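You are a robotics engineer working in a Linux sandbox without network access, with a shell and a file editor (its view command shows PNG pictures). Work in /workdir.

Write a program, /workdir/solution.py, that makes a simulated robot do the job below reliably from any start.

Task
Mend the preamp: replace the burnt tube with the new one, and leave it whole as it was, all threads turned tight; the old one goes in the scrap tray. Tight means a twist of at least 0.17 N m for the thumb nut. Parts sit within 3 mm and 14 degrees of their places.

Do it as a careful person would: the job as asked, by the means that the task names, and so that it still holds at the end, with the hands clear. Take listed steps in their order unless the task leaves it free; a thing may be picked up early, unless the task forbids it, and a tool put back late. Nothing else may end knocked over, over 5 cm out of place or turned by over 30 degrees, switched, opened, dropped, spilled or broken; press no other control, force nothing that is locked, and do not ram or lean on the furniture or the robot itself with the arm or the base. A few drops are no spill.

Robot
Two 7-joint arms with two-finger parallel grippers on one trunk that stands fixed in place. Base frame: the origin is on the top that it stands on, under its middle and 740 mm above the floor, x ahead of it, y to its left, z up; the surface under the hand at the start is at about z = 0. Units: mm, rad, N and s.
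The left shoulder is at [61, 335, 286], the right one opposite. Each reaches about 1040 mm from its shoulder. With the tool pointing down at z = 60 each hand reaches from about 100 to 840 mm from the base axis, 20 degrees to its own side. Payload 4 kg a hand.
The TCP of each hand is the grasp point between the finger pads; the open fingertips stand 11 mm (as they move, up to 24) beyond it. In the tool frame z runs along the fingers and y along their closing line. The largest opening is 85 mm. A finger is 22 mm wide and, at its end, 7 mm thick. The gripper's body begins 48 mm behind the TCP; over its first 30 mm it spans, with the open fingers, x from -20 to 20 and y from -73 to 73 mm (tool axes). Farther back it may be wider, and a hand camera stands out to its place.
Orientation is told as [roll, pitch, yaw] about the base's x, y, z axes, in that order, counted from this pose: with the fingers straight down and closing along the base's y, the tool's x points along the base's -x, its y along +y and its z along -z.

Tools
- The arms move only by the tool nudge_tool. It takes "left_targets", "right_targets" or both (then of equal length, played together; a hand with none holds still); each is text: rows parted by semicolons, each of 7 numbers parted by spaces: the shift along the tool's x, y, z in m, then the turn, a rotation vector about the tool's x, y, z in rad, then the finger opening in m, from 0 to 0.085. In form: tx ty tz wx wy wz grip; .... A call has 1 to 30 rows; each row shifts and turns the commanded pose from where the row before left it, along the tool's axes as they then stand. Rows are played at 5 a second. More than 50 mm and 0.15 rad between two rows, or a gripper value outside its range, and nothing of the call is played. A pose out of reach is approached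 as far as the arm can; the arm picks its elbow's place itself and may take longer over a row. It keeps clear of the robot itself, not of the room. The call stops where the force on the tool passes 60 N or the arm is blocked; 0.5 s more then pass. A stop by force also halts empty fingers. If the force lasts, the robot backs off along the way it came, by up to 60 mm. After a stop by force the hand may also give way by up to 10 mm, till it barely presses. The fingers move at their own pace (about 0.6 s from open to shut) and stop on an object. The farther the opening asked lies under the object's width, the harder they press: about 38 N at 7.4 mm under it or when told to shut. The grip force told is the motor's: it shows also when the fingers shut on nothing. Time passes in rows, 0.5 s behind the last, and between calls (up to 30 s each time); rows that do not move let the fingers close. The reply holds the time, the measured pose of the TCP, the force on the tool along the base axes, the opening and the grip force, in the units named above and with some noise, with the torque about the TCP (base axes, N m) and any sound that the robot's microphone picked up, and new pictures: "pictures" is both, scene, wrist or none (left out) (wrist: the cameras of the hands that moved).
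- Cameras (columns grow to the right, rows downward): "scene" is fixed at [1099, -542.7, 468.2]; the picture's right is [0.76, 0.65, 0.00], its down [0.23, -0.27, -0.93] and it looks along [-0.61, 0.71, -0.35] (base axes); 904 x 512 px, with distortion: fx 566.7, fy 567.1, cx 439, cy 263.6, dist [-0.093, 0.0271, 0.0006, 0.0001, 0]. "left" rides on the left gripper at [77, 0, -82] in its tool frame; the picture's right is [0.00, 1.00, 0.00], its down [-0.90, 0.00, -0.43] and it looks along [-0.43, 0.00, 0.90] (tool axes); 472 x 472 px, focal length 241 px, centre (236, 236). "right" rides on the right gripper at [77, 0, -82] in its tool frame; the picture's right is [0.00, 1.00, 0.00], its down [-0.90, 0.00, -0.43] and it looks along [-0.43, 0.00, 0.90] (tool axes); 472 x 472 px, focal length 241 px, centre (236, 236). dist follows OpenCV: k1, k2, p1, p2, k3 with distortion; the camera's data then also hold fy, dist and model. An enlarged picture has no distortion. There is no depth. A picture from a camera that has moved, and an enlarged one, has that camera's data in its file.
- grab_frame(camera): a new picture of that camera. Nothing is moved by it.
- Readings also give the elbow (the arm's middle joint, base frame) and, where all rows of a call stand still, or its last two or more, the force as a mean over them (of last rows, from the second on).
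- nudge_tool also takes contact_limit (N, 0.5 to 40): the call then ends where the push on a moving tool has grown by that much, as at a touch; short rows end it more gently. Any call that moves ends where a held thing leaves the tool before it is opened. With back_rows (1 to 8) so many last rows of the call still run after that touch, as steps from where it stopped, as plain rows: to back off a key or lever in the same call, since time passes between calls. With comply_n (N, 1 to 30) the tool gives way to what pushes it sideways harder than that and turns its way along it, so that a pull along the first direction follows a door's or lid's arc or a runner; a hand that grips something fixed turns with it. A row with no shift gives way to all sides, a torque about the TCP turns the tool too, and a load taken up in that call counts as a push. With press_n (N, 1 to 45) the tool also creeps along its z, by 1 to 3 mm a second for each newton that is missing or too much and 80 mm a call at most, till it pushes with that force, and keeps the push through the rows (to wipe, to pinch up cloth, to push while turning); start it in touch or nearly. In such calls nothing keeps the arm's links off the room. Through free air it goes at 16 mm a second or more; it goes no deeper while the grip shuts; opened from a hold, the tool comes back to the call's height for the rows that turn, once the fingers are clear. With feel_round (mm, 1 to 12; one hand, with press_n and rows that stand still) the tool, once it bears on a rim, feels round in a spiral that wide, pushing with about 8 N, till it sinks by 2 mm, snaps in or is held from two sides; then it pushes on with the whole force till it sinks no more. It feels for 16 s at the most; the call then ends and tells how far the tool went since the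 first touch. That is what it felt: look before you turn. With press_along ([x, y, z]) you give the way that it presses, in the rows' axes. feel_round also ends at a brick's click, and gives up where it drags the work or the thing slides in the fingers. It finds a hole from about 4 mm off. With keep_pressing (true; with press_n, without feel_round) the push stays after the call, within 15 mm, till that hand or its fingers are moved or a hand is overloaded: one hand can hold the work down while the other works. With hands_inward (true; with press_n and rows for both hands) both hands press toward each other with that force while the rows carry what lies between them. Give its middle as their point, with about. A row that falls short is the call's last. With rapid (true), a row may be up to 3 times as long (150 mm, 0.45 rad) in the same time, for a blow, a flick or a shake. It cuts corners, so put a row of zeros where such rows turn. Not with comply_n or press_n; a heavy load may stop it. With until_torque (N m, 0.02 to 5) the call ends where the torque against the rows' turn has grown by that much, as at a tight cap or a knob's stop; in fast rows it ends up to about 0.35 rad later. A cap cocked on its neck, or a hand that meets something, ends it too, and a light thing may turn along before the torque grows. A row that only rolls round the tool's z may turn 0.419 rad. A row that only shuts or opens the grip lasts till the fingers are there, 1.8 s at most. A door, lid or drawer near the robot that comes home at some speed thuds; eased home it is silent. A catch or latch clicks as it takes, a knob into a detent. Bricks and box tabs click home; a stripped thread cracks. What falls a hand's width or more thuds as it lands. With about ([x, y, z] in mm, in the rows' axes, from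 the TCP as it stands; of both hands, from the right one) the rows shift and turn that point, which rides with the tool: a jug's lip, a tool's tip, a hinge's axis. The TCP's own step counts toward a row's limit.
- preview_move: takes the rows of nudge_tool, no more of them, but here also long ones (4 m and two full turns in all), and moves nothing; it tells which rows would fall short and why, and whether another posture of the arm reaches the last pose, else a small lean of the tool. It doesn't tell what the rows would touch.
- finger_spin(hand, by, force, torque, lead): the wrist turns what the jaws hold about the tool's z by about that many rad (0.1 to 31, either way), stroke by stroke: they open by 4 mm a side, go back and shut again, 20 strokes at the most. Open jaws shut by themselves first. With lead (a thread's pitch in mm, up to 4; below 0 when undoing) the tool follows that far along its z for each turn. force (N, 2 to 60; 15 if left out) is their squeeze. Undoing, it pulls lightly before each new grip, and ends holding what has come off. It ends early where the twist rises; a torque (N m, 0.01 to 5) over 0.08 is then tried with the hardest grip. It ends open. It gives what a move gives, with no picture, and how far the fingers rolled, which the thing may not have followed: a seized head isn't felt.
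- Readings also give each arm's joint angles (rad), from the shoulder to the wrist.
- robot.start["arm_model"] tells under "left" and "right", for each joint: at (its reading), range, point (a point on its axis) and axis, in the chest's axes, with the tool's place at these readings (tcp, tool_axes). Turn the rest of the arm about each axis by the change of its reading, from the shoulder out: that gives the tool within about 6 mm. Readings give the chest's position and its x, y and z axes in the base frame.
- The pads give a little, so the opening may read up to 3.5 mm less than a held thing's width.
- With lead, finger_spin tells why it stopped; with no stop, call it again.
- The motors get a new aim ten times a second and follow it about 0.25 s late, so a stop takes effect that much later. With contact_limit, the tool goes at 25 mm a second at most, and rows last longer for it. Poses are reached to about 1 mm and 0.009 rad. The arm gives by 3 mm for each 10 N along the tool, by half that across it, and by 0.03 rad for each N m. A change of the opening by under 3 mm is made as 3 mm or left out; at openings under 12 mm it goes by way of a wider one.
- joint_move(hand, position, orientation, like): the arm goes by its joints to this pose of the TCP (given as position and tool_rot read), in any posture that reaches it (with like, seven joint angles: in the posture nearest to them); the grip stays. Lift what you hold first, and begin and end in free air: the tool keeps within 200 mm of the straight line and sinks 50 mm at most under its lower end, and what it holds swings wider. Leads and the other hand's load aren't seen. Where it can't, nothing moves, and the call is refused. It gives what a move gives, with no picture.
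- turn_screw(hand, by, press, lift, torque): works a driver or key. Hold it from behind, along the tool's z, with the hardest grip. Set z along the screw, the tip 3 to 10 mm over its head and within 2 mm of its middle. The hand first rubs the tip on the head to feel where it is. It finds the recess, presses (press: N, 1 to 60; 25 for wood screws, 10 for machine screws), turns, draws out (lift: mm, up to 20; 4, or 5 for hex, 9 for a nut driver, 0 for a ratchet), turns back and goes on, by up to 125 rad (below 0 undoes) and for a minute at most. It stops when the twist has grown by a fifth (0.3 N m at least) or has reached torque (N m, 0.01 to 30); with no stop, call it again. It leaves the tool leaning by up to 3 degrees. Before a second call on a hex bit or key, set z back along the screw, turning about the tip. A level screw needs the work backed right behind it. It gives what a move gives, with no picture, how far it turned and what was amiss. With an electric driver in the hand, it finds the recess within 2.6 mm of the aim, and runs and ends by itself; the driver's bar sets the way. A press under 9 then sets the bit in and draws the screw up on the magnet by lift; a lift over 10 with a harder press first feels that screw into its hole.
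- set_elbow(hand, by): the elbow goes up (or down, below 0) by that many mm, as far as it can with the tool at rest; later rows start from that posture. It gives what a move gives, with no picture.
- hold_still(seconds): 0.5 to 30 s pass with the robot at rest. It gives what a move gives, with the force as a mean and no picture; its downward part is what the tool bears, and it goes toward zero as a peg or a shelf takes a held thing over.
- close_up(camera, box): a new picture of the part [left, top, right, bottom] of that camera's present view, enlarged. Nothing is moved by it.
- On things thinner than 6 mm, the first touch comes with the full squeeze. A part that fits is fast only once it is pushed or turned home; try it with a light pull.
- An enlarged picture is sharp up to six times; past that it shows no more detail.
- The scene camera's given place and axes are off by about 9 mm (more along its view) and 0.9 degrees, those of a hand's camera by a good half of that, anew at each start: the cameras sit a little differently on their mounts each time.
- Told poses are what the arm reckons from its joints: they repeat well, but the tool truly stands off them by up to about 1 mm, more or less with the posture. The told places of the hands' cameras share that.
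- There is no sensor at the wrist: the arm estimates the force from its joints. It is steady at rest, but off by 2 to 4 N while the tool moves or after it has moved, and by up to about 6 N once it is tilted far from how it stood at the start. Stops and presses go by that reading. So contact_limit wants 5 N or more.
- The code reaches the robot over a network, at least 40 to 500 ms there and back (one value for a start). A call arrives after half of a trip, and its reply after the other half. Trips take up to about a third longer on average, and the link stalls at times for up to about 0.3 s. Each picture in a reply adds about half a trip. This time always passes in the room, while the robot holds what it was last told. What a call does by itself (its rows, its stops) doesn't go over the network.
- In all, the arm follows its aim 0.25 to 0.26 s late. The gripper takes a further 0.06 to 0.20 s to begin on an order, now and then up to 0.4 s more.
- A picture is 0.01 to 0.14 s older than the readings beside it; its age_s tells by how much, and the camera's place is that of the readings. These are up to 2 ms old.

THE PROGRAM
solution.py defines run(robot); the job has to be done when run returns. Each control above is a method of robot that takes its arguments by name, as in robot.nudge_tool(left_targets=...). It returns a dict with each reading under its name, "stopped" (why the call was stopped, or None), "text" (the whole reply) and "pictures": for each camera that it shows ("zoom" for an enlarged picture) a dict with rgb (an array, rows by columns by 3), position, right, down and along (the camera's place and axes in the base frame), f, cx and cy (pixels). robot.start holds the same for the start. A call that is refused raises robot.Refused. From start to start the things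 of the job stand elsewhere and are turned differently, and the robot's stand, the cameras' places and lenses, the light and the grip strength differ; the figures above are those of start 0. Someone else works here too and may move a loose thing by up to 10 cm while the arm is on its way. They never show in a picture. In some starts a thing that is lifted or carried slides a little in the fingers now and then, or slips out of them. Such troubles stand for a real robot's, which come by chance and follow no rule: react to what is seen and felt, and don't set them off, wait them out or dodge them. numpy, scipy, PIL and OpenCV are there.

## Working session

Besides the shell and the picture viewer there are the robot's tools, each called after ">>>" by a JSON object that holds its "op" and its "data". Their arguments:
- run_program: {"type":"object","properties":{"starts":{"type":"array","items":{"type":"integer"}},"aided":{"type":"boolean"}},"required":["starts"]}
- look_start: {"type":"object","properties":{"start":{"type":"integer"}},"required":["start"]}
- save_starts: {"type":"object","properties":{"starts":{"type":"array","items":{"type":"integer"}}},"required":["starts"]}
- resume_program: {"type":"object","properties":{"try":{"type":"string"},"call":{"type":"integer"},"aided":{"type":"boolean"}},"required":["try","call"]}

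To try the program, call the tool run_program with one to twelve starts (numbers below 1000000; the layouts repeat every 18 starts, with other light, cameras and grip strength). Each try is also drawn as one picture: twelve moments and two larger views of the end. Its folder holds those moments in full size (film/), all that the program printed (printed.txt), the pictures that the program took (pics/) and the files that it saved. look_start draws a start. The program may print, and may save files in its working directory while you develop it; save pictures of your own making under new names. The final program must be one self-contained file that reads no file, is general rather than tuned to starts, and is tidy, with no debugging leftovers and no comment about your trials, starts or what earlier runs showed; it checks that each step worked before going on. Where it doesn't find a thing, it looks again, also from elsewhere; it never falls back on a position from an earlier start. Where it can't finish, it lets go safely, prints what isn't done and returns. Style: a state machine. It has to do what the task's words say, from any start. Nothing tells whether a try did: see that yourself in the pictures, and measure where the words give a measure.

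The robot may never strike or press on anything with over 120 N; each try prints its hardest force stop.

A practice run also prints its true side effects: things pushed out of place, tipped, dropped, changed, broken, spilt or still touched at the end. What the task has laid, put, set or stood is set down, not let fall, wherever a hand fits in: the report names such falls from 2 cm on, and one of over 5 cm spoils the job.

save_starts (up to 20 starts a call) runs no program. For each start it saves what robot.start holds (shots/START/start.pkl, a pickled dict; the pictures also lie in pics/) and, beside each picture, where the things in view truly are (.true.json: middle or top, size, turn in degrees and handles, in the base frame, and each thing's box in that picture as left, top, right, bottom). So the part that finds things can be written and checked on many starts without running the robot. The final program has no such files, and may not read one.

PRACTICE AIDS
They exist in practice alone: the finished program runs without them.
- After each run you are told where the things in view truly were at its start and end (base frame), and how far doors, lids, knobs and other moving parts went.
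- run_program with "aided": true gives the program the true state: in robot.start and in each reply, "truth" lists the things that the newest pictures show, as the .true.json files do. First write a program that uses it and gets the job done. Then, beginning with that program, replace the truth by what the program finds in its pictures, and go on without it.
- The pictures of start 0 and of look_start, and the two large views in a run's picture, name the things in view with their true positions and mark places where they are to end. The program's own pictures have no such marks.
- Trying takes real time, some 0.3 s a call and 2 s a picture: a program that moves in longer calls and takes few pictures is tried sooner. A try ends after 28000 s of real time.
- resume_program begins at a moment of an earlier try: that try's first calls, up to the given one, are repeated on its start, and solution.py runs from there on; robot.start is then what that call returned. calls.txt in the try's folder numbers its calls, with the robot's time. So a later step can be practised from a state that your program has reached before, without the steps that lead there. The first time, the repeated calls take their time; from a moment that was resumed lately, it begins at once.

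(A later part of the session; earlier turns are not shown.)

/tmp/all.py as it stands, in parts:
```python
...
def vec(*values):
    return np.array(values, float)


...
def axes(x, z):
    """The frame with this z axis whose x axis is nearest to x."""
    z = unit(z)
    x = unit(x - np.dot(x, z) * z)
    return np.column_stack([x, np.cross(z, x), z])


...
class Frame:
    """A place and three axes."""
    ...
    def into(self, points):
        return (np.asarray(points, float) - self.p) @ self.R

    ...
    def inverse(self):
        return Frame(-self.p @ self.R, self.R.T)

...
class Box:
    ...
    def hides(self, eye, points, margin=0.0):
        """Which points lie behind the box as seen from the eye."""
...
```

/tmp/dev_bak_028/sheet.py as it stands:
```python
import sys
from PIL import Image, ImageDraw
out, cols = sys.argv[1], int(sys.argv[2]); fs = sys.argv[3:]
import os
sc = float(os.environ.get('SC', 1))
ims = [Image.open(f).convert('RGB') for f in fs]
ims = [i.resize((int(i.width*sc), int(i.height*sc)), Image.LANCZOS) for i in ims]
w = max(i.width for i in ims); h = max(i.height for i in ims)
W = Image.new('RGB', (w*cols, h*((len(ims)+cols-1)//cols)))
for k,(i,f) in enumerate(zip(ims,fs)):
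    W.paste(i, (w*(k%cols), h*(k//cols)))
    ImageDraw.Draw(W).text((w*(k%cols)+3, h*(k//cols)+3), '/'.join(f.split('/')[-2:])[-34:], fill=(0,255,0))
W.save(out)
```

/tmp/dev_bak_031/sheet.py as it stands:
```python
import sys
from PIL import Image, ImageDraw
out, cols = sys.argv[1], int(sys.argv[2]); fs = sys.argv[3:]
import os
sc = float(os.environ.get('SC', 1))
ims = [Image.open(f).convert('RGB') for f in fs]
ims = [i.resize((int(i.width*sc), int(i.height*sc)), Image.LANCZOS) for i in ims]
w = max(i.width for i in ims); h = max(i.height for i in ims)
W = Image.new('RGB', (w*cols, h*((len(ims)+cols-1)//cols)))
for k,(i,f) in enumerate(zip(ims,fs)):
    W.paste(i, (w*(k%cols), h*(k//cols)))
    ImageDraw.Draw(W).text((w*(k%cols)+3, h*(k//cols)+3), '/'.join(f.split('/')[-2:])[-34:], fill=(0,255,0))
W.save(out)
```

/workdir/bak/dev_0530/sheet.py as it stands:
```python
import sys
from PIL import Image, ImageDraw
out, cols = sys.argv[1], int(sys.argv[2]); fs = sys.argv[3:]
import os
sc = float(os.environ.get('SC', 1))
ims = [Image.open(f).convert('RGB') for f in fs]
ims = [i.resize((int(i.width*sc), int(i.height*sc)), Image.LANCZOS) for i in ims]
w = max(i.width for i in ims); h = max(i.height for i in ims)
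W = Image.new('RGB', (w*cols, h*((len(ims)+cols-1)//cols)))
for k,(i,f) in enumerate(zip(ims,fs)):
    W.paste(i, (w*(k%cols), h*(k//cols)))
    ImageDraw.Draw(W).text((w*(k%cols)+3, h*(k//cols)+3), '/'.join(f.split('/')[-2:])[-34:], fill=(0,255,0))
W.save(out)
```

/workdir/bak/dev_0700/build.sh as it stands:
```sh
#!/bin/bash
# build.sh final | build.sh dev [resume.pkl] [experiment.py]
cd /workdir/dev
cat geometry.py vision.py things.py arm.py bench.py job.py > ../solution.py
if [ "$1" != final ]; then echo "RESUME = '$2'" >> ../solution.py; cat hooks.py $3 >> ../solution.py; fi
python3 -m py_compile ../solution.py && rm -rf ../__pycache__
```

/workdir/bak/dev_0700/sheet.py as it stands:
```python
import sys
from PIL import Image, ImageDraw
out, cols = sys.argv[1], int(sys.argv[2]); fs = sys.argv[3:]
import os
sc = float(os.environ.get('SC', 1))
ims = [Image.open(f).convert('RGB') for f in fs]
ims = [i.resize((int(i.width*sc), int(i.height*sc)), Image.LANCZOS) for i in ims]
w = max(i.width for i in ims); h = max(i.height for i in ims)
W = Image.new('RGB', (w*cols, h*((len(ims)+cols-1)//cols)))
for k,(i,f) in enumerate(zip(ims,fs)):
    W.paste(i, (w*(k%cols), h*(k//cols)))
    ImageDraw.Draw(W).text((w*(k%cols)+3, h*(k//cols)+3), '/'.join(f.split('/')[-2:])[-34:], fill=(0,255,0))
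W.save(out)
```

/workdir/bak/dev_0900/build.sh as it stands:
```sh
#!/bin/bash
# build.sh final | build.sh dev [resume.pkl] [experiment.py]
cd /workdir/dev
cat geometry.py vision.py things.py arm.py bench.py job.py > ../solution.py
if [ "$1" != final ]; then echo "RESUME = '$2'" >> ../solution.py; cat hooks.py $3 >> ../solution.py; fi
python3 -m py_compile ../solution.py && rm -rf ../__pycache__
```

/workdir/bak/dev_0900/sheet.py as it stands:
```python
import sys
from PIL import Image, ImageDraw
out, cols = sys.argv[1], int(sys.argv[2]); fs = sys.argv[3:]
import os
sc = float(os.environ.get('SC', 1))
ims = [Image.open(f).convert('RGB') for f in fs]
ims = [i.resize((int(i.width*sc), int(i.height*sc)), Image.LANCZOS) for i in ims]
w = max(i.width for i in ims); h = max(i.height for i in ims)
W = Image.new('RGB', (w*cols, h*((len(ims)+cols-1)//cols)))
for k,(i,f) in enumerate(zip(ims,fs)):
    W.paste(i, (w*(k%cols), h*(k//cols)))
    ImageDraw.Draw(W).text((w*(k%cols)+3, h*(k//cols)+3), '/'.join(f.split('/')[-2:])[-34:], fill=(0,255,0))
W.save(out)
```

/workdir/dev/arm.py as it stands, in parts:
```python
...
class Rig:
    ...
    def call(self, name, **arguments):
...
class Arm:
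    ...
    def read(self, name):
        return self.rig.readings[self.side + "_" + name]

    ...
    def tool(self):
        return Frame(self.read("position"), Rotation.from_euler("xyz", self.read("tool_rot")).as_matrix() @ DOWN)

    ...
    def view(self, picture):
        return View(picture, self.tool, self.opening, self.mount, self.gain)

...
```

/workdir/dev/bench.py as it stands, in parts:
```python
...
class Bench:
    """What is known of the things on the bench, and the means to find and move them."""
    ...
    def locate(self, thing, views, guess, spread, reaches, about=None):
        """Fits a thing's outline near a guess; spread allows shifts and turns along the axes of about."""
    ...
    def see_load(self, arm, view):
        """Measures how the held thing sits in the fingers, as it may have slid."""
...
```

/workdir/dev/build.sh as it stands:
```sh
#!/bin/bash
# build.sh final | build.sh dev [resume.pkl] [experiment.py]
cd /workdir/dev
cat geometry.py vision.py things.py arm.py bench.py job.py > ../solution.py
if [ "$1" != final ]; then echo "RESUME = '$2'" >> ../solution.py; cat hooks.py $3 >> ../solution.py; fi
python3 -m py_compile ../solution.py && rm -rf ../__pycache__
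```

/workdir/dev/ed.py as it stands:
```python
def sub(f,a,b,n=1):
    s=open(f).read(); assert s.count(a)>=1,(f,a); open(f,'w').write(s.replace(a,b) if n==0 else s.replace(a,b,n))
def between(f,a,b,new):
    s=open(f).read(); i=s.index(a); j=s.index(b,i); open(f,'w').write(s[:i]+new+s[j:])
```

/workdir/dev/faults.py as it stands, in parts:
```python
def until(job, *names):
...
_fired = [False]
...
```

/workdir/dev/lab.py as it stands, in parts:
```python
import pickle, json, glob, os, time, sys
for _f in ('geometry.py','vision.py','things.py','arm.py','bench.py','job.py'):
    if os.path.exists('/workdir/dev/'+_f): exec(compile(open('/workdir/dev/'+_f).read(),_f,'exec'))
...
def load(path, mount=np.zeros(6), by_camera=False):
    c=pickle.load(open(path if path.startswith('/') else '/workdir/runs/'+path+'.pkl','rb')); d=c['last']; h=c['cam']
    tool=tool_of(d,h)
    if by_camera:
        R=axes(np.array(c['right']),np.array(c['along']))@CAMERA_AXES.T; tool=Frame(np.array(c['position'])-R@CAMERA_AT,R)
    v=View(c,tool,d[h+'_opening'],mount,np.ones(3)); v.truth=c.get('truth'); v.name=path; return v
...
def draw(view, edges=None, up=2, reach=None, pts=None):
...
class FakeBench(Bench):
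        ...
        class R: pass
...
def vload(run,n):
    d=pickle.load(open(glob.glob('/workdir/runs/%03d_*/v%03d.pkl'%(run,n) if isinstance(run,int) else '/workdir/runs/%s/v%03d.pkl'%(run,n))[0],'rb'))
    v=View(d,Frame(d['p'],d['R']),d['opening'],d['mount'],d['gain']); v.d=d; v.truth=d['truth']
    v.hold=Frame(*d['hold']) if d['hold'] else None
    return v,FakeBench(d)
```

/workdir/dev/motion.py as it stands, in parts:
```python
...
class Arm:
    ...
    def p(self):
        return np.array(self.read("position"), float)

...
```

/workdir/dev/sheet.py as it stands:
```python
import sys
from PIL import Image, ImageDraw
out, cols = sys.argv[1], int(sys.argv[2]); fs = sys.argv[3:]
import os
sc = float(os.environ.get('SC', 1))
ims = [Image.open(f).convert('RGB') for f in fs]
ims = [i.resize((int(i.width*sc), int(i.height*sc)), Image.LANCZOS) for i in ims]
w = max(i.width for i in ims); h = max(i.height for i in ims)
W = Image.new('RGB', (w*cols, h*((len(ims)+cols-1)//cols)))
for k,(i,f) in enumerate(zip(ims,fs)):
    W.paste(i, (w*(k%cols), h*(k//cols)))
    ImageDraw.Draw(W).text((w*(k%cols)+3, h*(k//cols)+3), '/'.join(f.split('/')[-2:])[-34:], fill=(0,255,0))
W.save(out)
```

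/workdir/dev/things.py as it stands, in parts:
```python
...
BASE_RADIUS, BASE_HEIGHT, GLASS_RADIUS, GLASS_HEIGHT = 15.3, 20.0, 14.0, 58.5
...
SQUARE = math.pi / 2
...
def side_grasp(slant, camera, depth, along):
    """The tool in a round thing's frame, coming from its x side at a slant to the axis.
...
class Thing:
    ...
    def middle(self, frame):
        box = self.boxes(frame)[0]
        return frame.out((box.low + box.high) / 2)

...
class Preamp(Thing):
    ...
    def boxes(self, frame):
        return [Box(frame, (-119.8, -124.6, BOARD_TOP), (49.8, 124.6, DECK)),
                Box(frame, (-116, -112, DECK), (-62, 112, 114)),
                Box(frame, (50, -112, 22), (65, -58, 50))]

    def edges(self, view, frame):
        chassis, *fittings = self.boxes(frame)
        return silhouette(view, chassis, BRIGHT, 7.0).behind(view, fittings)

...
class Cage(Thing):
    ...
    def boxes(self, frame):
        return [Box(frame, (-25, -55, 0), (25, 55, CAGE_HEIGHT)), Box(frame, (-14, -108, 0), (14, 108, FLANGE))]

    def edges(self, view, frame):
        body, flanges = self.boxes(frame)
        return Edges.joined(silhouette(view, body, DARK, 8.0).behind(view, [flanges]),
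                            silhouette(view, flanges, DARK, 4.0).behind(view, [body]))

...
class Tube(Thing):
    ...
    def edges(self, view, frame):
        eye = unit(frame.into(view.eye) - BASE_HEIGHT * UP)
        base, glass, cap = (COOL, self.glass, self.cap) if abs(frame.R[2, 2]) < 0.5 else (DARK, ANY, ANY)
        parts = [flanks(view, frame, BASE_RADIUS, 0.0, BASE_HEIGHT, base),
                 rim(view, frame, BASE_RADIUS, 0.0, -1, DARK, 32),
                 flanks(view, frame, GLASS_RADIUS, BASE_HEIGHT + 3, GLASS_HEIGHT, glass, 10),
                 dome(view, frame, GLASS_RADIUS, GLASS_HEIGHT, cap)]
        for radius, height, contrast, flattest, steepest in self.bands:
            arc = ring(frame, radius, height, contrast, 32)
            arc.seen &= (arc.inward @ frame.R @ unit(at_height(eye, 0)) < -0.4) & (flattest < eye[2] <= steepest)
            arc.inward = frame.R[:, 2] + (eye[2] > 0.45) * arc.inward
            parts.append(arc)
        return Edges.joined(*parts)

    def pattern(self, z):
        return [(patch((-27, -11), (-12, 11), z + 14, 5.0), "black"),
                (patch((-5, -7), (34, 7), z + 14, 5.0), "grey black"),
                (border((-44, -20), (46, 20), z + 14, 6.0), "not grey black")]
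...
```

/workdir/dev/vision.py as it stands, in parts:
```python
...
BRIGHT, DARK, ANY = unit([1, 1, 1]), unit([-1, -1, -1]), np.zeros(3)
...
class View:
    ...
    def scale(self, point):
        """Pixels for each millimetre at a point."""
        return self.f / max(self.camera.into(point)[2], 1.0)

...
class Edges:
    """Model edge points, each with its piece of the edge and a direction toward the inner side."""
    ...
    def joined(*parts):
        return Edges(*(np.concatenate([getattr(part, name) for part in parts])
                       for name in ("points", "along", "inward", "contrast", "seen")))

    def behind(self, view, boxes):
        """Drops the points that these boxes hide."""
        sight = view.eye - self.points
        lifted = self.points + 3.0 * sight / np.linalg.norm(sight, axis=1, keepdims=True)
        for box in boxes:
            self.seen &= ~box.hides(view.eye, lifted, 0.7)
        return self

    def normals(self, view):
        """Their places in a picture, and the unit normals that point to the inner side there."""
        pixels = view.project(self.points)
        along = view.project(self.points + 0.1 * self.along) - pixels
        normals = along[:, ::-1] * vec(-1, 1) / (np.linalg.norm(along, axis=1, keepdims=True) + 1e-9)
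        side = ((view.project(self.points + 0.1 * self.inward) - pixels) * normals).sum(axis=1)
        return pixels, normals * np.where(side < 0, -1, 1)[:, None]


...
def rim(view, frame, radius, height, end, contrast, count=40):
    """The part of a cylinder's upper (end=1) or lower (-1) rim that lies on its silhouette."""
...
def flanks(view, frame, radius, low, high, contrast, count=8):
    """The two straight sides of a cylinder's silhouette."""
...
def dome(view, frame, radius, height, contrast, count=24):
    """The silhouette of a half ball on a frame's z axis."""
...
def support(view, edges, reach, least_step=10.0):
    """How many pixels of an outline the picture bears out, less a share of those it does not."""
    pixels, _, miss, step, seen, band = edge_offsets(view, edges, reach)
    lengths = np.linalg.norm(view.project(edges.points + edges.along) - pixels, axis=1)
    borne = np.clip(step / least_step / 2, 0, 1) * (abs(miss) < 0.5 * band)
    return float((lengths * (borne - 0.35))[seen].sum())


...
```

```bash
cd /workdir/dev && sed -i 's/robot.start\[.time_s.\]) < 0.11/robot.start["time_s"]) < 0.45/' hooks.py && grep -n "time_s\"\]) <" hooks.py; grep -w "^ *163" /workdir/runs/068_start166/calls.txt; ./build.sh dev "" e35.py
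python3 - <<'E'
from ed import *
sub('things.py','''        parts = [flanks(view, frame, BASE_RADIUS, 0.0, BASE_HEIGHT, base),
                 rim(view, frame, BASE_RADIUS, 0.0, -1, DARK, 32),
                 flanks(view, frame, GLASS_RADIUS, BASE_HEIGHT + 3, GLASS_HEIGHT, glass, 10),
                 dome(view, frame, GLASS_RADIUS, GLASS_HEIGHT, cap)]
''','''        parts = [rim(view, frame, BASE_RADIUS, 0.0, -1, DARK, 32)]
''')
sub('things.py','''            parts.append(arc)
        return Edges.joined(*parts)
''','''            parts.append(arc)
        return Edges.joined(Edges.joined(*parts).behind_ball(view, frame(0, 0, GLASS_HEIGHT), GLASS_RADIUS + 0.6),
                            flanks(view, frame, BASE_RADIUS, 0.0, BASE_HEIGHT, base),
                            flanks(view, frame, GLASS_RADIUS, BASE_HEIGHT + 3, GLASS_HEIGHT, glass, 10),
                            dome(view, frame, GLASS_RADIUS, GLASS_HEIGHT, cap))
''')
sub('vision.py','''    def normals(self, view):
''','''    def behind_ball(self, view, centre, radius):
        """Drops the points that a ball hides."""
        sight = self.points - view.eye
        share = sight @ (centre - view.eye) / (sight ** 2).sum(axis=1)
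        self.seen &= (share > 1) | (np.linalg.norm(view.eye + share[:, None] * sight - centre, axis=1) > radius)
        return self

    def normals(self, view):
''')
E
cat > t27.py <<'E'
exec(open('lab.py').read())
import multiprocessing as mp
ARGS=sys.argv[1:]
exec(os.environ.get('PRE',''))
def one(a):
    run,tag,(n,p,R,s,cam),k=a
    v,b=vload(run,n); t=getattr(b,tag); t.frame=None; t.status='held'
    true=Frame(p,R); rng=np.random.default_rng(n*7+k)
    # nominal hold: a usual grasp of the same camera side
    opts=[1.05,1.3,SQUARE] if tag=='new' else [0.87,1.05]
    opts=[o for o in opts if abs(o-s)<0.75]
    if not opts: return None
    s0=opts[rng.integers(len(opts))]
    g=side_grasp(s0,cam,12.5,40); g.p[2]+=g.p[0]/math.tan(s0)
    arm=b.arms[0]; arm.load=t; arm.hold=g.inverse()
    t0=time.time(); b.see_load(arm,v); dt=time.time()-t0
    h=arm.hold; f=v.tool@h
    share=b.locate(t,[v],f,(0.1,0,0,0,0,0),(1.3,))[1]
    err=math.degrees(math.acos(min(1,h.R[:,2]@true.R[:,2])))
    return run,n,s,cam,s0,err,true.into(h.p),share,dt
if __name__=='__main__':
    jobs=[]
    for run in ARGS:
        f=glob.glob('/workdir/runs/%s_*/set_*.pkl'%run)[0]; tag=f.split('set_')[1][:3]
        jobs+=[(int(run),tag,r,0) for r in pickle.load(open(f,'rb'))]
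    with mp.Pool(2) as P: res=[r for r in P.map(one,jobs) if r]
    bad=0
    for run,n,s,cam,s0,err,d,share,dt in res:
        isbad=err>6 or np.hypot(*d[:2])>4.5 or abs(d[2])>5
        bad+=isbad
        if isbad: print(run,n,'slant %.2f cam %d nominal %.2f'%(s,cam,s0),'err %.1f'%err,d,'share %.2f'%share)
    print('bad',bad,'of',len(res),'median err %.1f'%np.median([r[5] for r in res]),'time %.1f'%np.mean([r[8] for r in res]), 'shares', np.percentile([r[7] for r in res],[5,25,50]))
E
export OMP_NUM_THREADS=1; PRE="Tube.tilts=np.linspace(-0.8,0.8,17)" python3 t27.py 069 071
```

```text
101:        if abs(t_ - robot.start["time_s"]) < 0.45:
163 518.1 s close_up
69 8 slant 0.34 cam 1 nominal 1.05 err 2.6 [-1.19 -0.58  5.92] share 0.89
69 10 slant 0.48 cam 1 nominal 1.05 err 0.6 [-0.75 -0.62 -8.92] share 0.95
69 13 slant 0.58 cam 1 nominal 1.30 err 5.8 [ 4.55 -0.11  2.19] share 0.77
69 14 slant 0.57 cam 1 nominal 1.05 err 10.8 [ 9.69 -0.46  3.38] share 0.64
69 18 slant 0.70 cam 1 nominal 1.05 err 25.4 [ 1.75 -0.53 23.34] share 0.61
69 19 slant 0.81 cam 1 nominal 1.30 err 17.2 [-10.9   -0.77  20.64] share 0.93
69 22 slant 0.90 cam 1 nominal 1.05 err 5.2 [-2.09 -0.16  7.25] share 0.91
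69 23 slant 0.90 cam 1 nominal 1.57 err 3.4 [-1.85 -0.22  5.92] share 0.88
69 24 slant 0.95 cam 1 nominal 1.30 err 8.2 [-2.17 -0.22 12.63] share 0.83
69 26 slant 1.06 cam 1 nominal 1.57 err 9.6 [-6.74 -0.46 25.51] share 0.83
69 57 slant 0.99 cam -1 nominal 1.57 err 6.5 [ 0.66 -0.35  1.9 ] share 0.84
69 58 slant 1.05 cam -1 nominal 1.57 err 7.3 [-0.43  0.17 -1.63] share 0.89
69 60 slant 1.08 cam -1 nominal 1.30 err 7.0 [-0.72  0.3  -1.4 ] share 0.92
69 61 slant 1.20 cam -1 nominal 1.57 err 6.3 [-0.35  0.04 -1.41] share 0.88
69 62 slant 1.15 cam -1 nominal 1.57 err 12.0 [-18.84  -0.76   4.38] share 0.74
71 3 slant 0.93 cam 1 nominal 1.05 err 1.7 [ -0.38  -0.05 -11.93] share 0.74
bad 16 of 58 median err 1.5 time 5.5 shares [0.74 0.8  0.85]
```

>>> {"op": "resume_program", "data": {"try": "068_start166", "call": 163}}

```text
start 166: the program ran to its end; ended at 700 s after 152 calls; force stops 0; side effects: none; picture: runs/074_start166/film.png
truly, at the start (base frame, mm): tube cage middle [555.0, -40.0, 106.0], turned 90.0 degrees; tube middle [555.0, -65.0, 96.0], turned 90.0 degrees; tube middle [507.0, -346.0, 15.0], turned -96.0 degrees; thumb nut middle [555.0, -134.0, 73.0], turned 90.0 degrees; thumb nut middle [555.0, 54.0, 73.0], turned 90.0 degrees; burnt tube middle [555.0, -15.0, 96.0], turned 90.0 degrees; scrap tray top [560.0, 175.0, 13.0], turned 90.0 degrees; preamp leaflet middle [250.0, -30.0, 133.0], turned 90.0 degrees; tube preamp middle [527.0, -40.0, 61.0], turned 90.0 degrees
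truly, at the end (base frame, mm): tube cage middle [668.0, -139.0, 52.0], turned 90.0 degrees; tube middle [555.0, -65.0, 96.0], turned 90.0 degrees; tube middle [561.0, -239.0, 54.0], turned 45.0 degrees; thumb nut middle [591.0, -150.0, 71.0], turned -10.0 degrees; thumb nut middle [590.0, 69.0, 71.0], turned 53.0 degrees; burnt tube middle [566.0, 174.0, 28.0], turned -93.0 degrees; scrap tray top [560.0, 175.0, 13.0], turned 90.0 degrees; scrap tray middle [560.0, 175.0, 20.0], turned 90.0 degrees; tube preamp middle [527.0, -40.0, 61.0], turned 90.0 degrees; brown work board middle [560.0, -30.0, 13.0], turned 90.0 degrees; preamp leaflet middle [250.0, -30.0, 133.0], turned 90.0 degrees; teal band shirt middle [351.0, 531.0, 35.0], its own corners (two of the hem, then the upper outer ends) [[291.0, 507.0, 1.0], [342.0, 554.0, 1.0], [457.0, 520.0, 1.0], [376.0, 492.0, 1.0]], the middle of its top edge [367.0, 510.0, 77.0], 17% lying open
old 28
```

```bash
cd /workdir/dev && python3 - <<'E'
s=open('t27.py').read()
s=s.replace("    return run,n,s,cam,s0,err,true.into(h.p),share,dt","""    m=lambda f:support(v,t.edges(v,f).behind(v,b.boxes(t)),1.3)/v.scale(f.p)
    ft,st=b.locate(t,[v],v.tool@true,t.play,t.reaches[2:],v.tool)
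    isbad=err>6 or np.hypot(*true.into(h.p)[:2])>4.5 or abs(true.into(h.p)[2])>5
    if isbad:
        cv2.imwrite('/tmp/bad_%03d_%03d.png'%(run,n),np.hstack([draw(v,t.edges(v,x),1,1.3)[:,110:370] for x in (f,ft)]))
    note='merit %.0f | true: merit %.0f share %.2f drift %s %.0f'%(m(f),m(ft),st,(v.tool@true).into(ft.p).round(0),math.degrees(math.acos(min(1,(v.tool@true).R[:,2]@ft.R[:,2]))))
    return run,n,s,cam,s0,err,true.into(h.p),share,dt,note""")
s=s.replace("share,dt in res","share,dt,note in res").replace("'share %.2f'%share)","'share %.2f'%share,note)")
open('t27.py','w').write(s)
E
export OMP_NUM_THREADS=1; rm -f /tmp/bad_*; PRE="Tube.tilts=np.linspace(-0.8,0.8,17)" python3 t27.py 069 071;  SC=1 python3 sheet.py /tmp/a.png 3 /tmp/bad_069_0{10,14,18,19,24,26,58,62}.png /tmp/bad_071_003.png
```

```text
69 8 slant 0.34 cam 1 nominal 1.05 err 2.6 [-1.19 -0.58  5.92] share 0.89 merit 103 | true: merit 124 share 0.94 drift [-1. -0.  1.] 1
69 10 slant 0.48 cam 1 nominal 1.05 err 0.6 [-0.75 -0.62 -8.92] share 0.95 merit 80 | true: merit 96 share 0.86 drift [-1. -0.  1.] 0
69 13 slant 0.58 cam 1 nominal 1.30 err 5.8 [ 4.55 -0.11  2.19] share 0.77 merit 67 | true: merit 61 share 0.79 drift [-2. -0.  1.] 1
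69 14 slant 0.57 cam 1 nominal 1.05 err 10.8 [ 9.69 -0.46  3.38] share 0.64 merit 65 | true: merit 66 share 0.70 drift [-3. -0.  1.] 1
69 18 slant 0.70 cam 1 nominal 1.05 err 25.4 [ 1.75 -0.53 23.34] share 0.61 merit 78 | true: merit 62 share 0.53 drift [-1. -0.  1.] 1
69 19 slant 0.81 cam 1 nominal 1.30 err 17.2 [-10.9   -0.77  20.64] share 0.93 merit 76 | true: merit 63 share 0.84 drift [-1. -0. -1.] 0
69 22 slant 0.90 cam 1 nominal 1.05 err 5.2 [-2.09 -0.16  7.25] share 0.91 merit 89 | true: merit 66 share 0.72 drift [-1. -0. -2.] 0
69 23 slant 0.90 cam 1 nominal 1.57 err 3.4 [-1.85 -0.22  5.92] share 0.88 merit 89 | true: merit 86 share 0.94 drift [-2. -0.  1.] 3
69 24 slant 0.95 cam 1 nominal 1.30 err 8.2 [-2.17 -0.22 12.63] share 0.83 merit 81 | true: merit 74 share 0.69 drift [-1. -0. -2.] 1
69 26 slant 1.06 cam 1 nominal 1.57 err 9.6 [-6.74 -0.46 25.51] share 0.83 merit 94 | true: merit 82 share 0.70 drift [-1. -0. -1.] 0
69 57 slant 0.99 cam -1 nominal 1.57 err 6.5 [ 0.66 -0.35  1.9 ] share 0.84 merit 104 | true: merit 74 share 0.81 drift [-2. -0.  0.] 1
69 58 slant 1.05 cam -1 nominal 1.57 err 7.3 [-0.43  0.17 -1.63] share 0.89 merit 95 | true: merit 85 share 0.82 drift [-2.  0. -0.] 1
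69 60 slant 1.08 cam -1 nominal 1.30 err 7.0 [-0.72  0.3  -1.4 ] share 0.92 merit 112 | true: merit 98 share 0.85 drift [-2.  0.  0.] 1
69 61 slant 1.20 cam -1 nominal 1.57 err 6.3 [-0.35  0.04 -1.41] share 0.88 merit 104 | true: merit 93 share 0.79 drift [-2. -0. -0.] 1
69 62 slant 1.15 cam -1 nominal 1.57 err 12.0 [-18.84  -0.76   4.38] share 0.74 merit 95 | true: merit 68 share 0.74 drift [-2.  0. -0.] 1
71 3 slant 0.93 cam 1 nominal 1.05 err 1.7 [ -0.38  -0.05 -11.93] share 0.74 merit 64 | true: merit 33 share 0.65 drift [ 1. -0.  3.] 2
bad 16 of 58 median err 1.5 time 5.3 shares [0.74 0.8  0.85]
```

View /tmp/a.png

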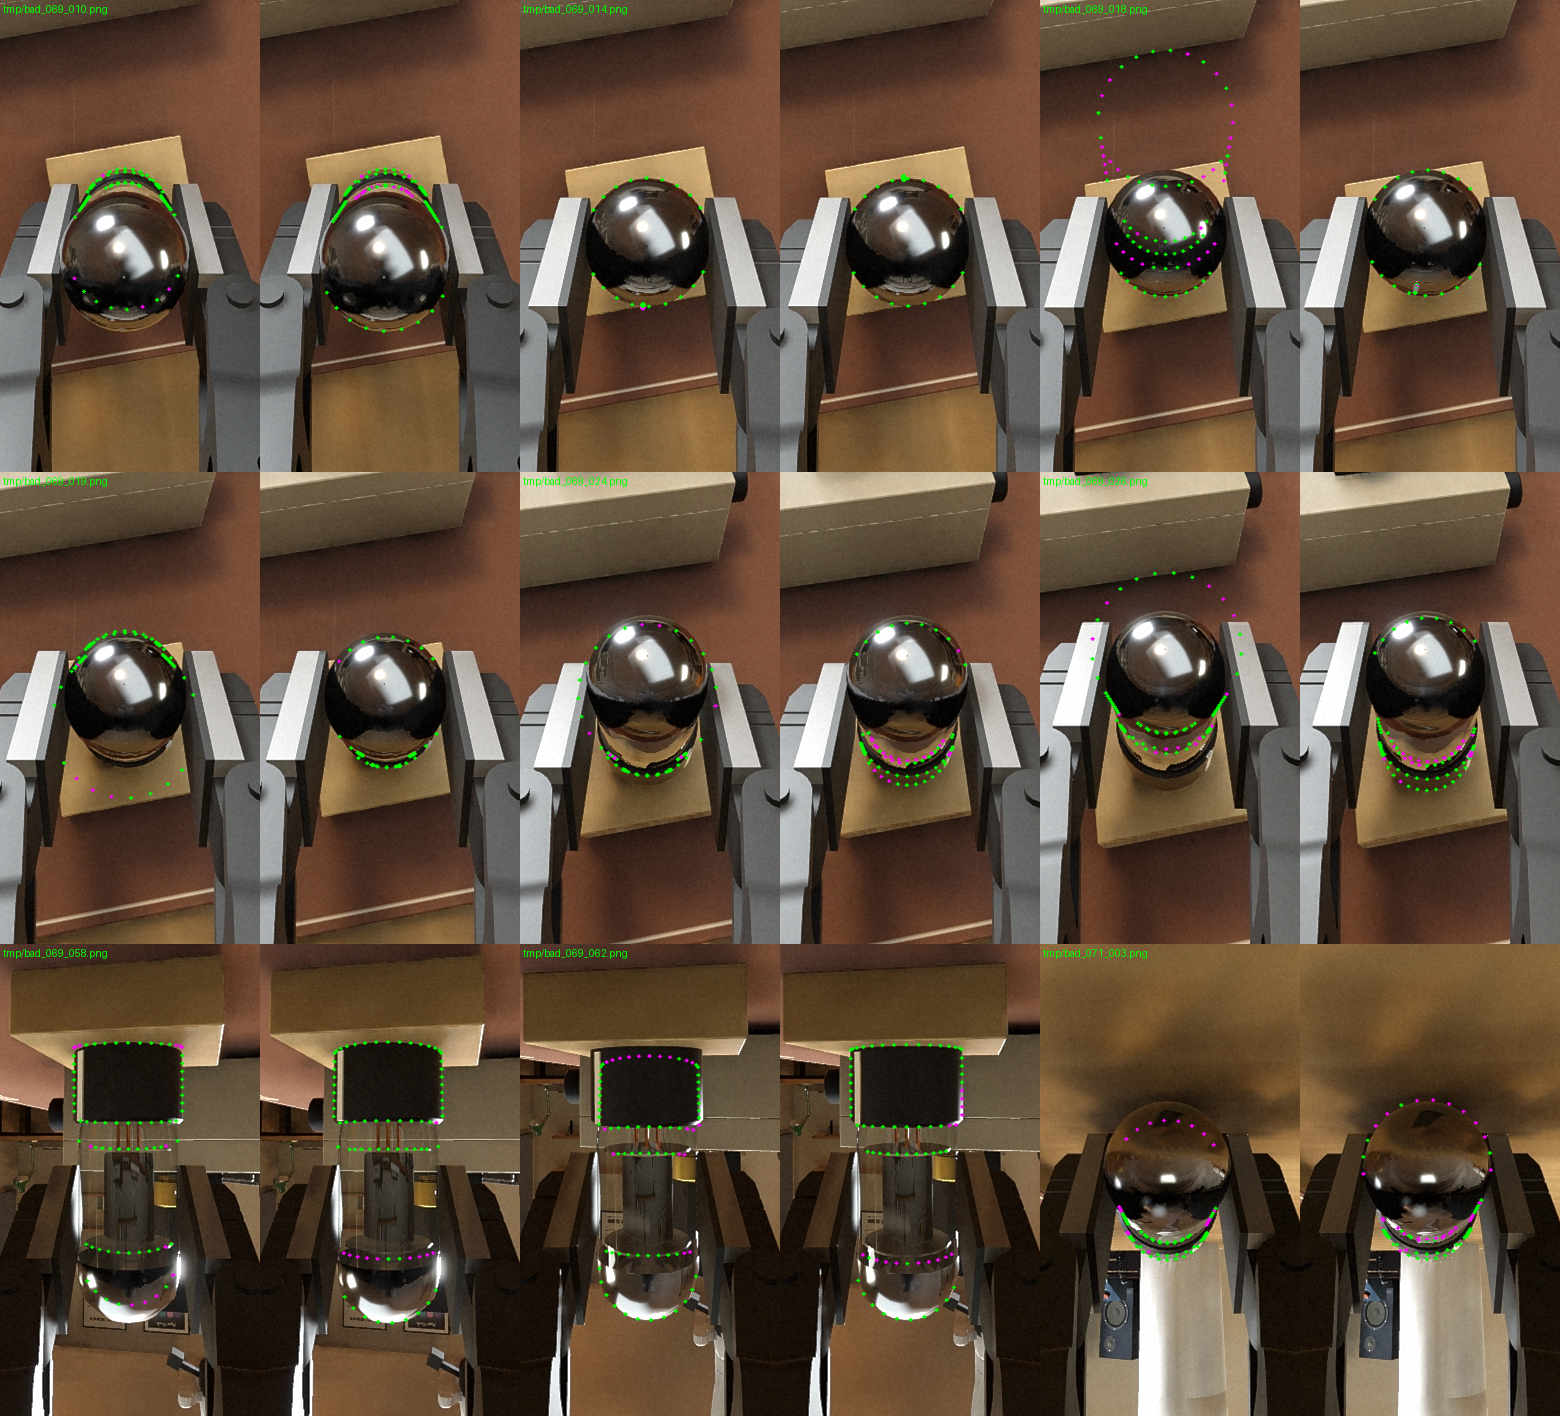

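```bash
cd /workdir/dev && cat > e36.py <<'E'
def scene_shot(job, arm, point, radius, name, **more):
    s = START['pictures']['scene']
    cam = Frame(s['position'], axes(np.array(s['right']), np.array(s['along'])))
    q = cam.into(point); px = vec(s['cx'], s['cy']) + s['f'] * q[:2] / q[2]; half = int(max(radius * s['f'] / q[2], 40))
    l, t = np.clip(px - half, 0, vec(904, 512) - 2 * half).astype(int).tolist()
    pic = job.rig.call('close_up', camera='scene', box=[l, t, l + 2 * half, t + 2 * half])['pictures']['zoom']
    pickle.dump(dict(pic=pic, start={k: v for k, v in s.items() if k != 'rgb'}, p=arm.tool.p, R=arm.tool.R, opening=arm.opening, things={t.name: (t.frame.p, t.frame.R, t.status) for t in job.things if t.frame}, **more), open(name + '.pkl', 'wb'))
    cv2.imwrite(name + '.png', pic['rgb'][:, :, ::-1])
def peek(run):
    def go(job):
        global START
        START = dict(pictures=dict(scene=job.rig.call('grab_frame', camera='scene')['pictures']['scene']))
        scene_shot(job, job.arms[0], job.preamp.frame(0, 0, 50), 260, 'cal')
        see = Bench.see_load; n = [0]
        def see_load(self, arm, view):
            see(self, arm, view)
            if isinstance(arm.load, Tube):
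                n[0] += 1; scene_shot(job, arm, arm.load.middle(arm.tool @ arm.hold), 65, 'side%03d' % view.n, hold=(arm.hold.p, arm.hold.R))
        Bench.see_load = see_load
        _fired[0] = True; until(job, run)
    return go
CASES = {('068_start165', 32): peek('unscrew_nut'), ('068_start159', 31): peek('unscrew_nut'), ('068_start164', 30): peek('unscrew_nut'), ('068_start166', 141): peek('take_cage')}
E
./build.sh dev "" "faults.py e36.py"
```

```text
(no output)
```

>>> {"op": "resume_program", "data": {"try": "068_start165", "call": 32}}

```text
start 165: the program ran to its end; ended at 97 s after 14 calls; force stops 0; side effects: none; picture: runs/075_start165/film.png
truly, at the start (base frame, mm): tube cage middle [555.0, 10.0, 106.0], turned 90.0 degrees; tube middle [555.0, -15.0, 96.0], turned 90.0 degrees; tube middle [463.0, -213.0, 24.0], turned -141.0 degrees; thumb nut middle [555.0, -84.0, 73.0], turned 90.0 degrees; thumb nut middle [555.0, 104.0, 73.0], turned 90.0 degrees; burnt tube middle [555.0, 35.0, 96.0], turned 90.0 degrees; scrap tray top [560.0, 225.0, 13.0], turned 90.0 degrees; preamp leaflet middle [250.0, 20.0, 133.0], turned 90.0 degrees; tube preamp middle [527.0, 10.0, 61.0], turned 90.0 degrees; scrap tray middle [560.0, 225.0, 20.0], turned 90.0 degrees; brown work board middle [560.0, 20.0, 13.0], turned 90.0 degrees
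truly, at the end (base frame, mm): tube cage middle [555.0, 10.0, 106.0], turned 90.0 degrees; tube middle [555.0, -15.0, 96.0], turned 90.0 degrees; tube middle [558.0, -202.0, 39.0], turned 171.0 degrees; thumb nut middle [555.0, -84.0, 73.0], turned 90.0 degrees; thumb nut middle [555.0, 104.0, 73.0], turned 90.0 degrees; burnt tube middle [555.0, 35.0, 96.0], turned 90.0 degrees; scrap tray top [560.0, 225.0, 13.0], turned 90.0 degrees; teal band shirt middle [351.0, 581.0, 35.0], its own corners (two of the hem, then the upper outer ends) [[291.0, 557.0, 1.0], [342.0, 604.0, 1.0], [457.0, 570.0, 1.0], [376.0, 542.0, 1.0]], the middle of its top edge [367.0, 560.0, 77.0], 17% lying open; scrap tray middle [560.0, 225.0, 20.0], turned 90.0 degrees
```

>>> {"op": "resume_program", "data": {"try": "068_start164", "call": 30}}

```text
start 164: the program ran to its end; ended at 151 s after 33 calls; force stops 0; side effects: none; picture: runs/076_start164/film.png
truly, at the start (base frame, mm): tube cage middle [555.0, 10.0, 106.0], turned 90.0 degrees; tube middle [555.0, -15.0, 96.0], turned 90.0 degrees; tube middle [522.0, -169.0, 24.0], turned -12.0 degrees; thumb nut middle [555.0, -84.0, 73.0], turned 90.0 degrees; thumb nut middle [555.0, 104.0, 73.0], turned 90.0 degrees; burnt tube middle [555.0, 35.0, 96.0], turned 90.0 degrees; scrap tray top [560.0, 225.0, 13.0], turned 90.0 degrees; preamp leaflet middle [250.0, 20.0, 133.0], turned 90.0 degrees; tube preamp middle [527.0, 10.0, 61.0], turned 90.0 degrees; brown work board middle [560.0, 20.0, 13.0], turned 90.0 degrees
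truly, at the end (base frame, mm): tube cage middle [555.0, 10.0, 106.0], turned 90.0 degrees; tube middle [555.0, -15.0, 96.0], turned 90.0 degrees; tube middle [559.0, -188.0, 54.0], turned -91.0 degrees; thumb nut middle [555.0, -84.0, 73.0], turned 90.0 degrees; thumb nut middle [555.0, 104.0, 73.0], turned 90.0 degrees; burnt tube middle [555.0, 35.0, 96.0], turned 90.0 degrees; scrap tray top [560.0, 225.0, 13.0], turned 90.0 degrees; teal band shirt middle [351.0, 581.0, 35.0], its own corners (two of the hem, then the upper outer ends) [[291.0, 557.0, 1.0], [341.0, 604.0, 1.0], [457.0, 571.0, 1.0], [375.0, 542.0, 1.0]], the middle of its top edge [367.0, 560.0, 77.0], 17% lying open; scrap tray middle [560.0, 225.0, 20.0], turned 90.0 degrees
```

>>> {"op": "resume_program", "data": {"try": "068_start166", "call": 141}}

```text
start 166: the program ran to its end; ended at 565 s after 50 calls; force stops 0; side effects: none; picture: runs/077_start166/film.png
truly, at the start (base frame, mm): tube cage middle [555.0, -40.0, 106.0], turned 90.0 degrees; tube middle [555.0, -65.0, 96.0], turned 90.0 degrees; tube middle [507.0, -346.0, 15.0], turned -96.0 degrees; thumb nut middle [555.0, -134.0, 73.0], turned 90.0 degrees; thumb nut middle [555.0, 54.0, 73.0], turned 90.0 degrees; burnt tube middle [555.0, -15.0, 96.0], turned 90.0 degrees; scrap tray top [560.0, 175.0, 13.0], turned 90.0 degrees; preamp leaflet middle [250.0, -30.0, 133.0], turned 90.0 degrees; tube preamp middle [527.0, -40.0, 61.0], turned 90.0 degrees
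truly, at the end (base frame, mm): tube cage middle [668.0, -139.0, 52.0], turned 90.0 degrees; tube middle [555.0, -65.0, 96.0], turned 90.0 degrees; tube middle [555.0, -15.0, 96.0], turned 89.0 degrees; thumb nut middle [591.0, -150.0, 71.0], turned -10.0 degrees; thumb nut middle [590.0, 69.0, 71.0], turned 53.0 degrees; burnt tube middle [562.0, 173.0, 28.0], turned -93.0 degrees; scrap tray top [560.0, 175.0, 13.0], turned 90.0 degrees; teal band shirt middle [351.0, 531.0, 35.0], its own corners (two of the hem, then the upper outer ends) [[291.0, 507.0, 1.0], [342.0, 554.0, 1.0], [457.0, 520.0, 1.0], [376.0, 492.0, 1.0]], the middle of its top edge [367.0, 510.0, 77.0], 17% lying open
```

```bash
cd /workdir/dev && ls /workdir/runs/07[5-7]*/{cal,side*}.png; SC=0.8 python3 sheet.py /tmp/a.png 4 /workdir/runs/07[5-7]*/cal.png /workdir/runs/07[5-7]*/side*.png; python3 -c "
import pickle,glob
d=pickle.load(open(glob.glob('/workdir/runs/075*/side*.pkl')[0],'rb'));print({k:(v.shape if k=='rgb' else v) for k,v in d['pic'].items()}); print(d['start'])"; cat /workdir/runs/075*/log.txt
```

```text
/workdir/runs/075_start165/cal.png
/workdir/runs/075_start165/side001.png
/workdir/runs/076_start164/cal.png
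/workdir/runs/076_start164/side001.png
/workdir/runs/076_start164/side005.png
/workdir/runs/077_start166/cal.png
/workdir/runs/077_start166/side004.png
/workdir/runs/077_start166/side010.png
{'position': array([1165.4, -927.2,  507.6]), 'right': array([0.8551, 0.5185, 0.    ]), 'down': array([ 0.1361, -0.2244, -0.965 ]), 'along': array([-0.5003,  0.8251, -0.2624]), 'f': 4014.2, 'cx': 993.3, 'cy': -324.4, 'age_s': 0.026, 'rgb': (513, 904, 3)}
{'position': array([1165.4, -927.2,  507.6]), 'right': array([0.8551, 0.5185, 0.    ]), 'down': array([ 0.1361, -0.2244, -0.965 ]), 'along': array([-0.5003,  0.8251, -0.2624]), 'f': 648.6, 'cx': 439.0, 'cy': 263.6, 'fy': 648.9, 'dist': array([-0.093 ,  0.0271,  0.0006,  0.0001,  0.    ]), 'model': 'radial', 'age_s': 0.041}
c34 t71 set_down right
   fit001 v001 see_load:new_tube 0.49 [ 0.7 -0.2  4.2] [ 0.1 18.7 -0. ] SLID
   c41 right [ 561.6 -204.    73.8] [0.4 0.4 4. ] 26.8  stopped in row 16 (right hand): touch
c43 t90 unscrew_nut right thumb nut
reached unscrew_nut
end c46 t96 [('cage', 'fitted'), ('new tube', 'standing'), ('good tube', 'plugged'), ('burnt tube', 'plugged'), ('right thumb nut', 'tight'), ('left thumb nut', 'tight')]
```

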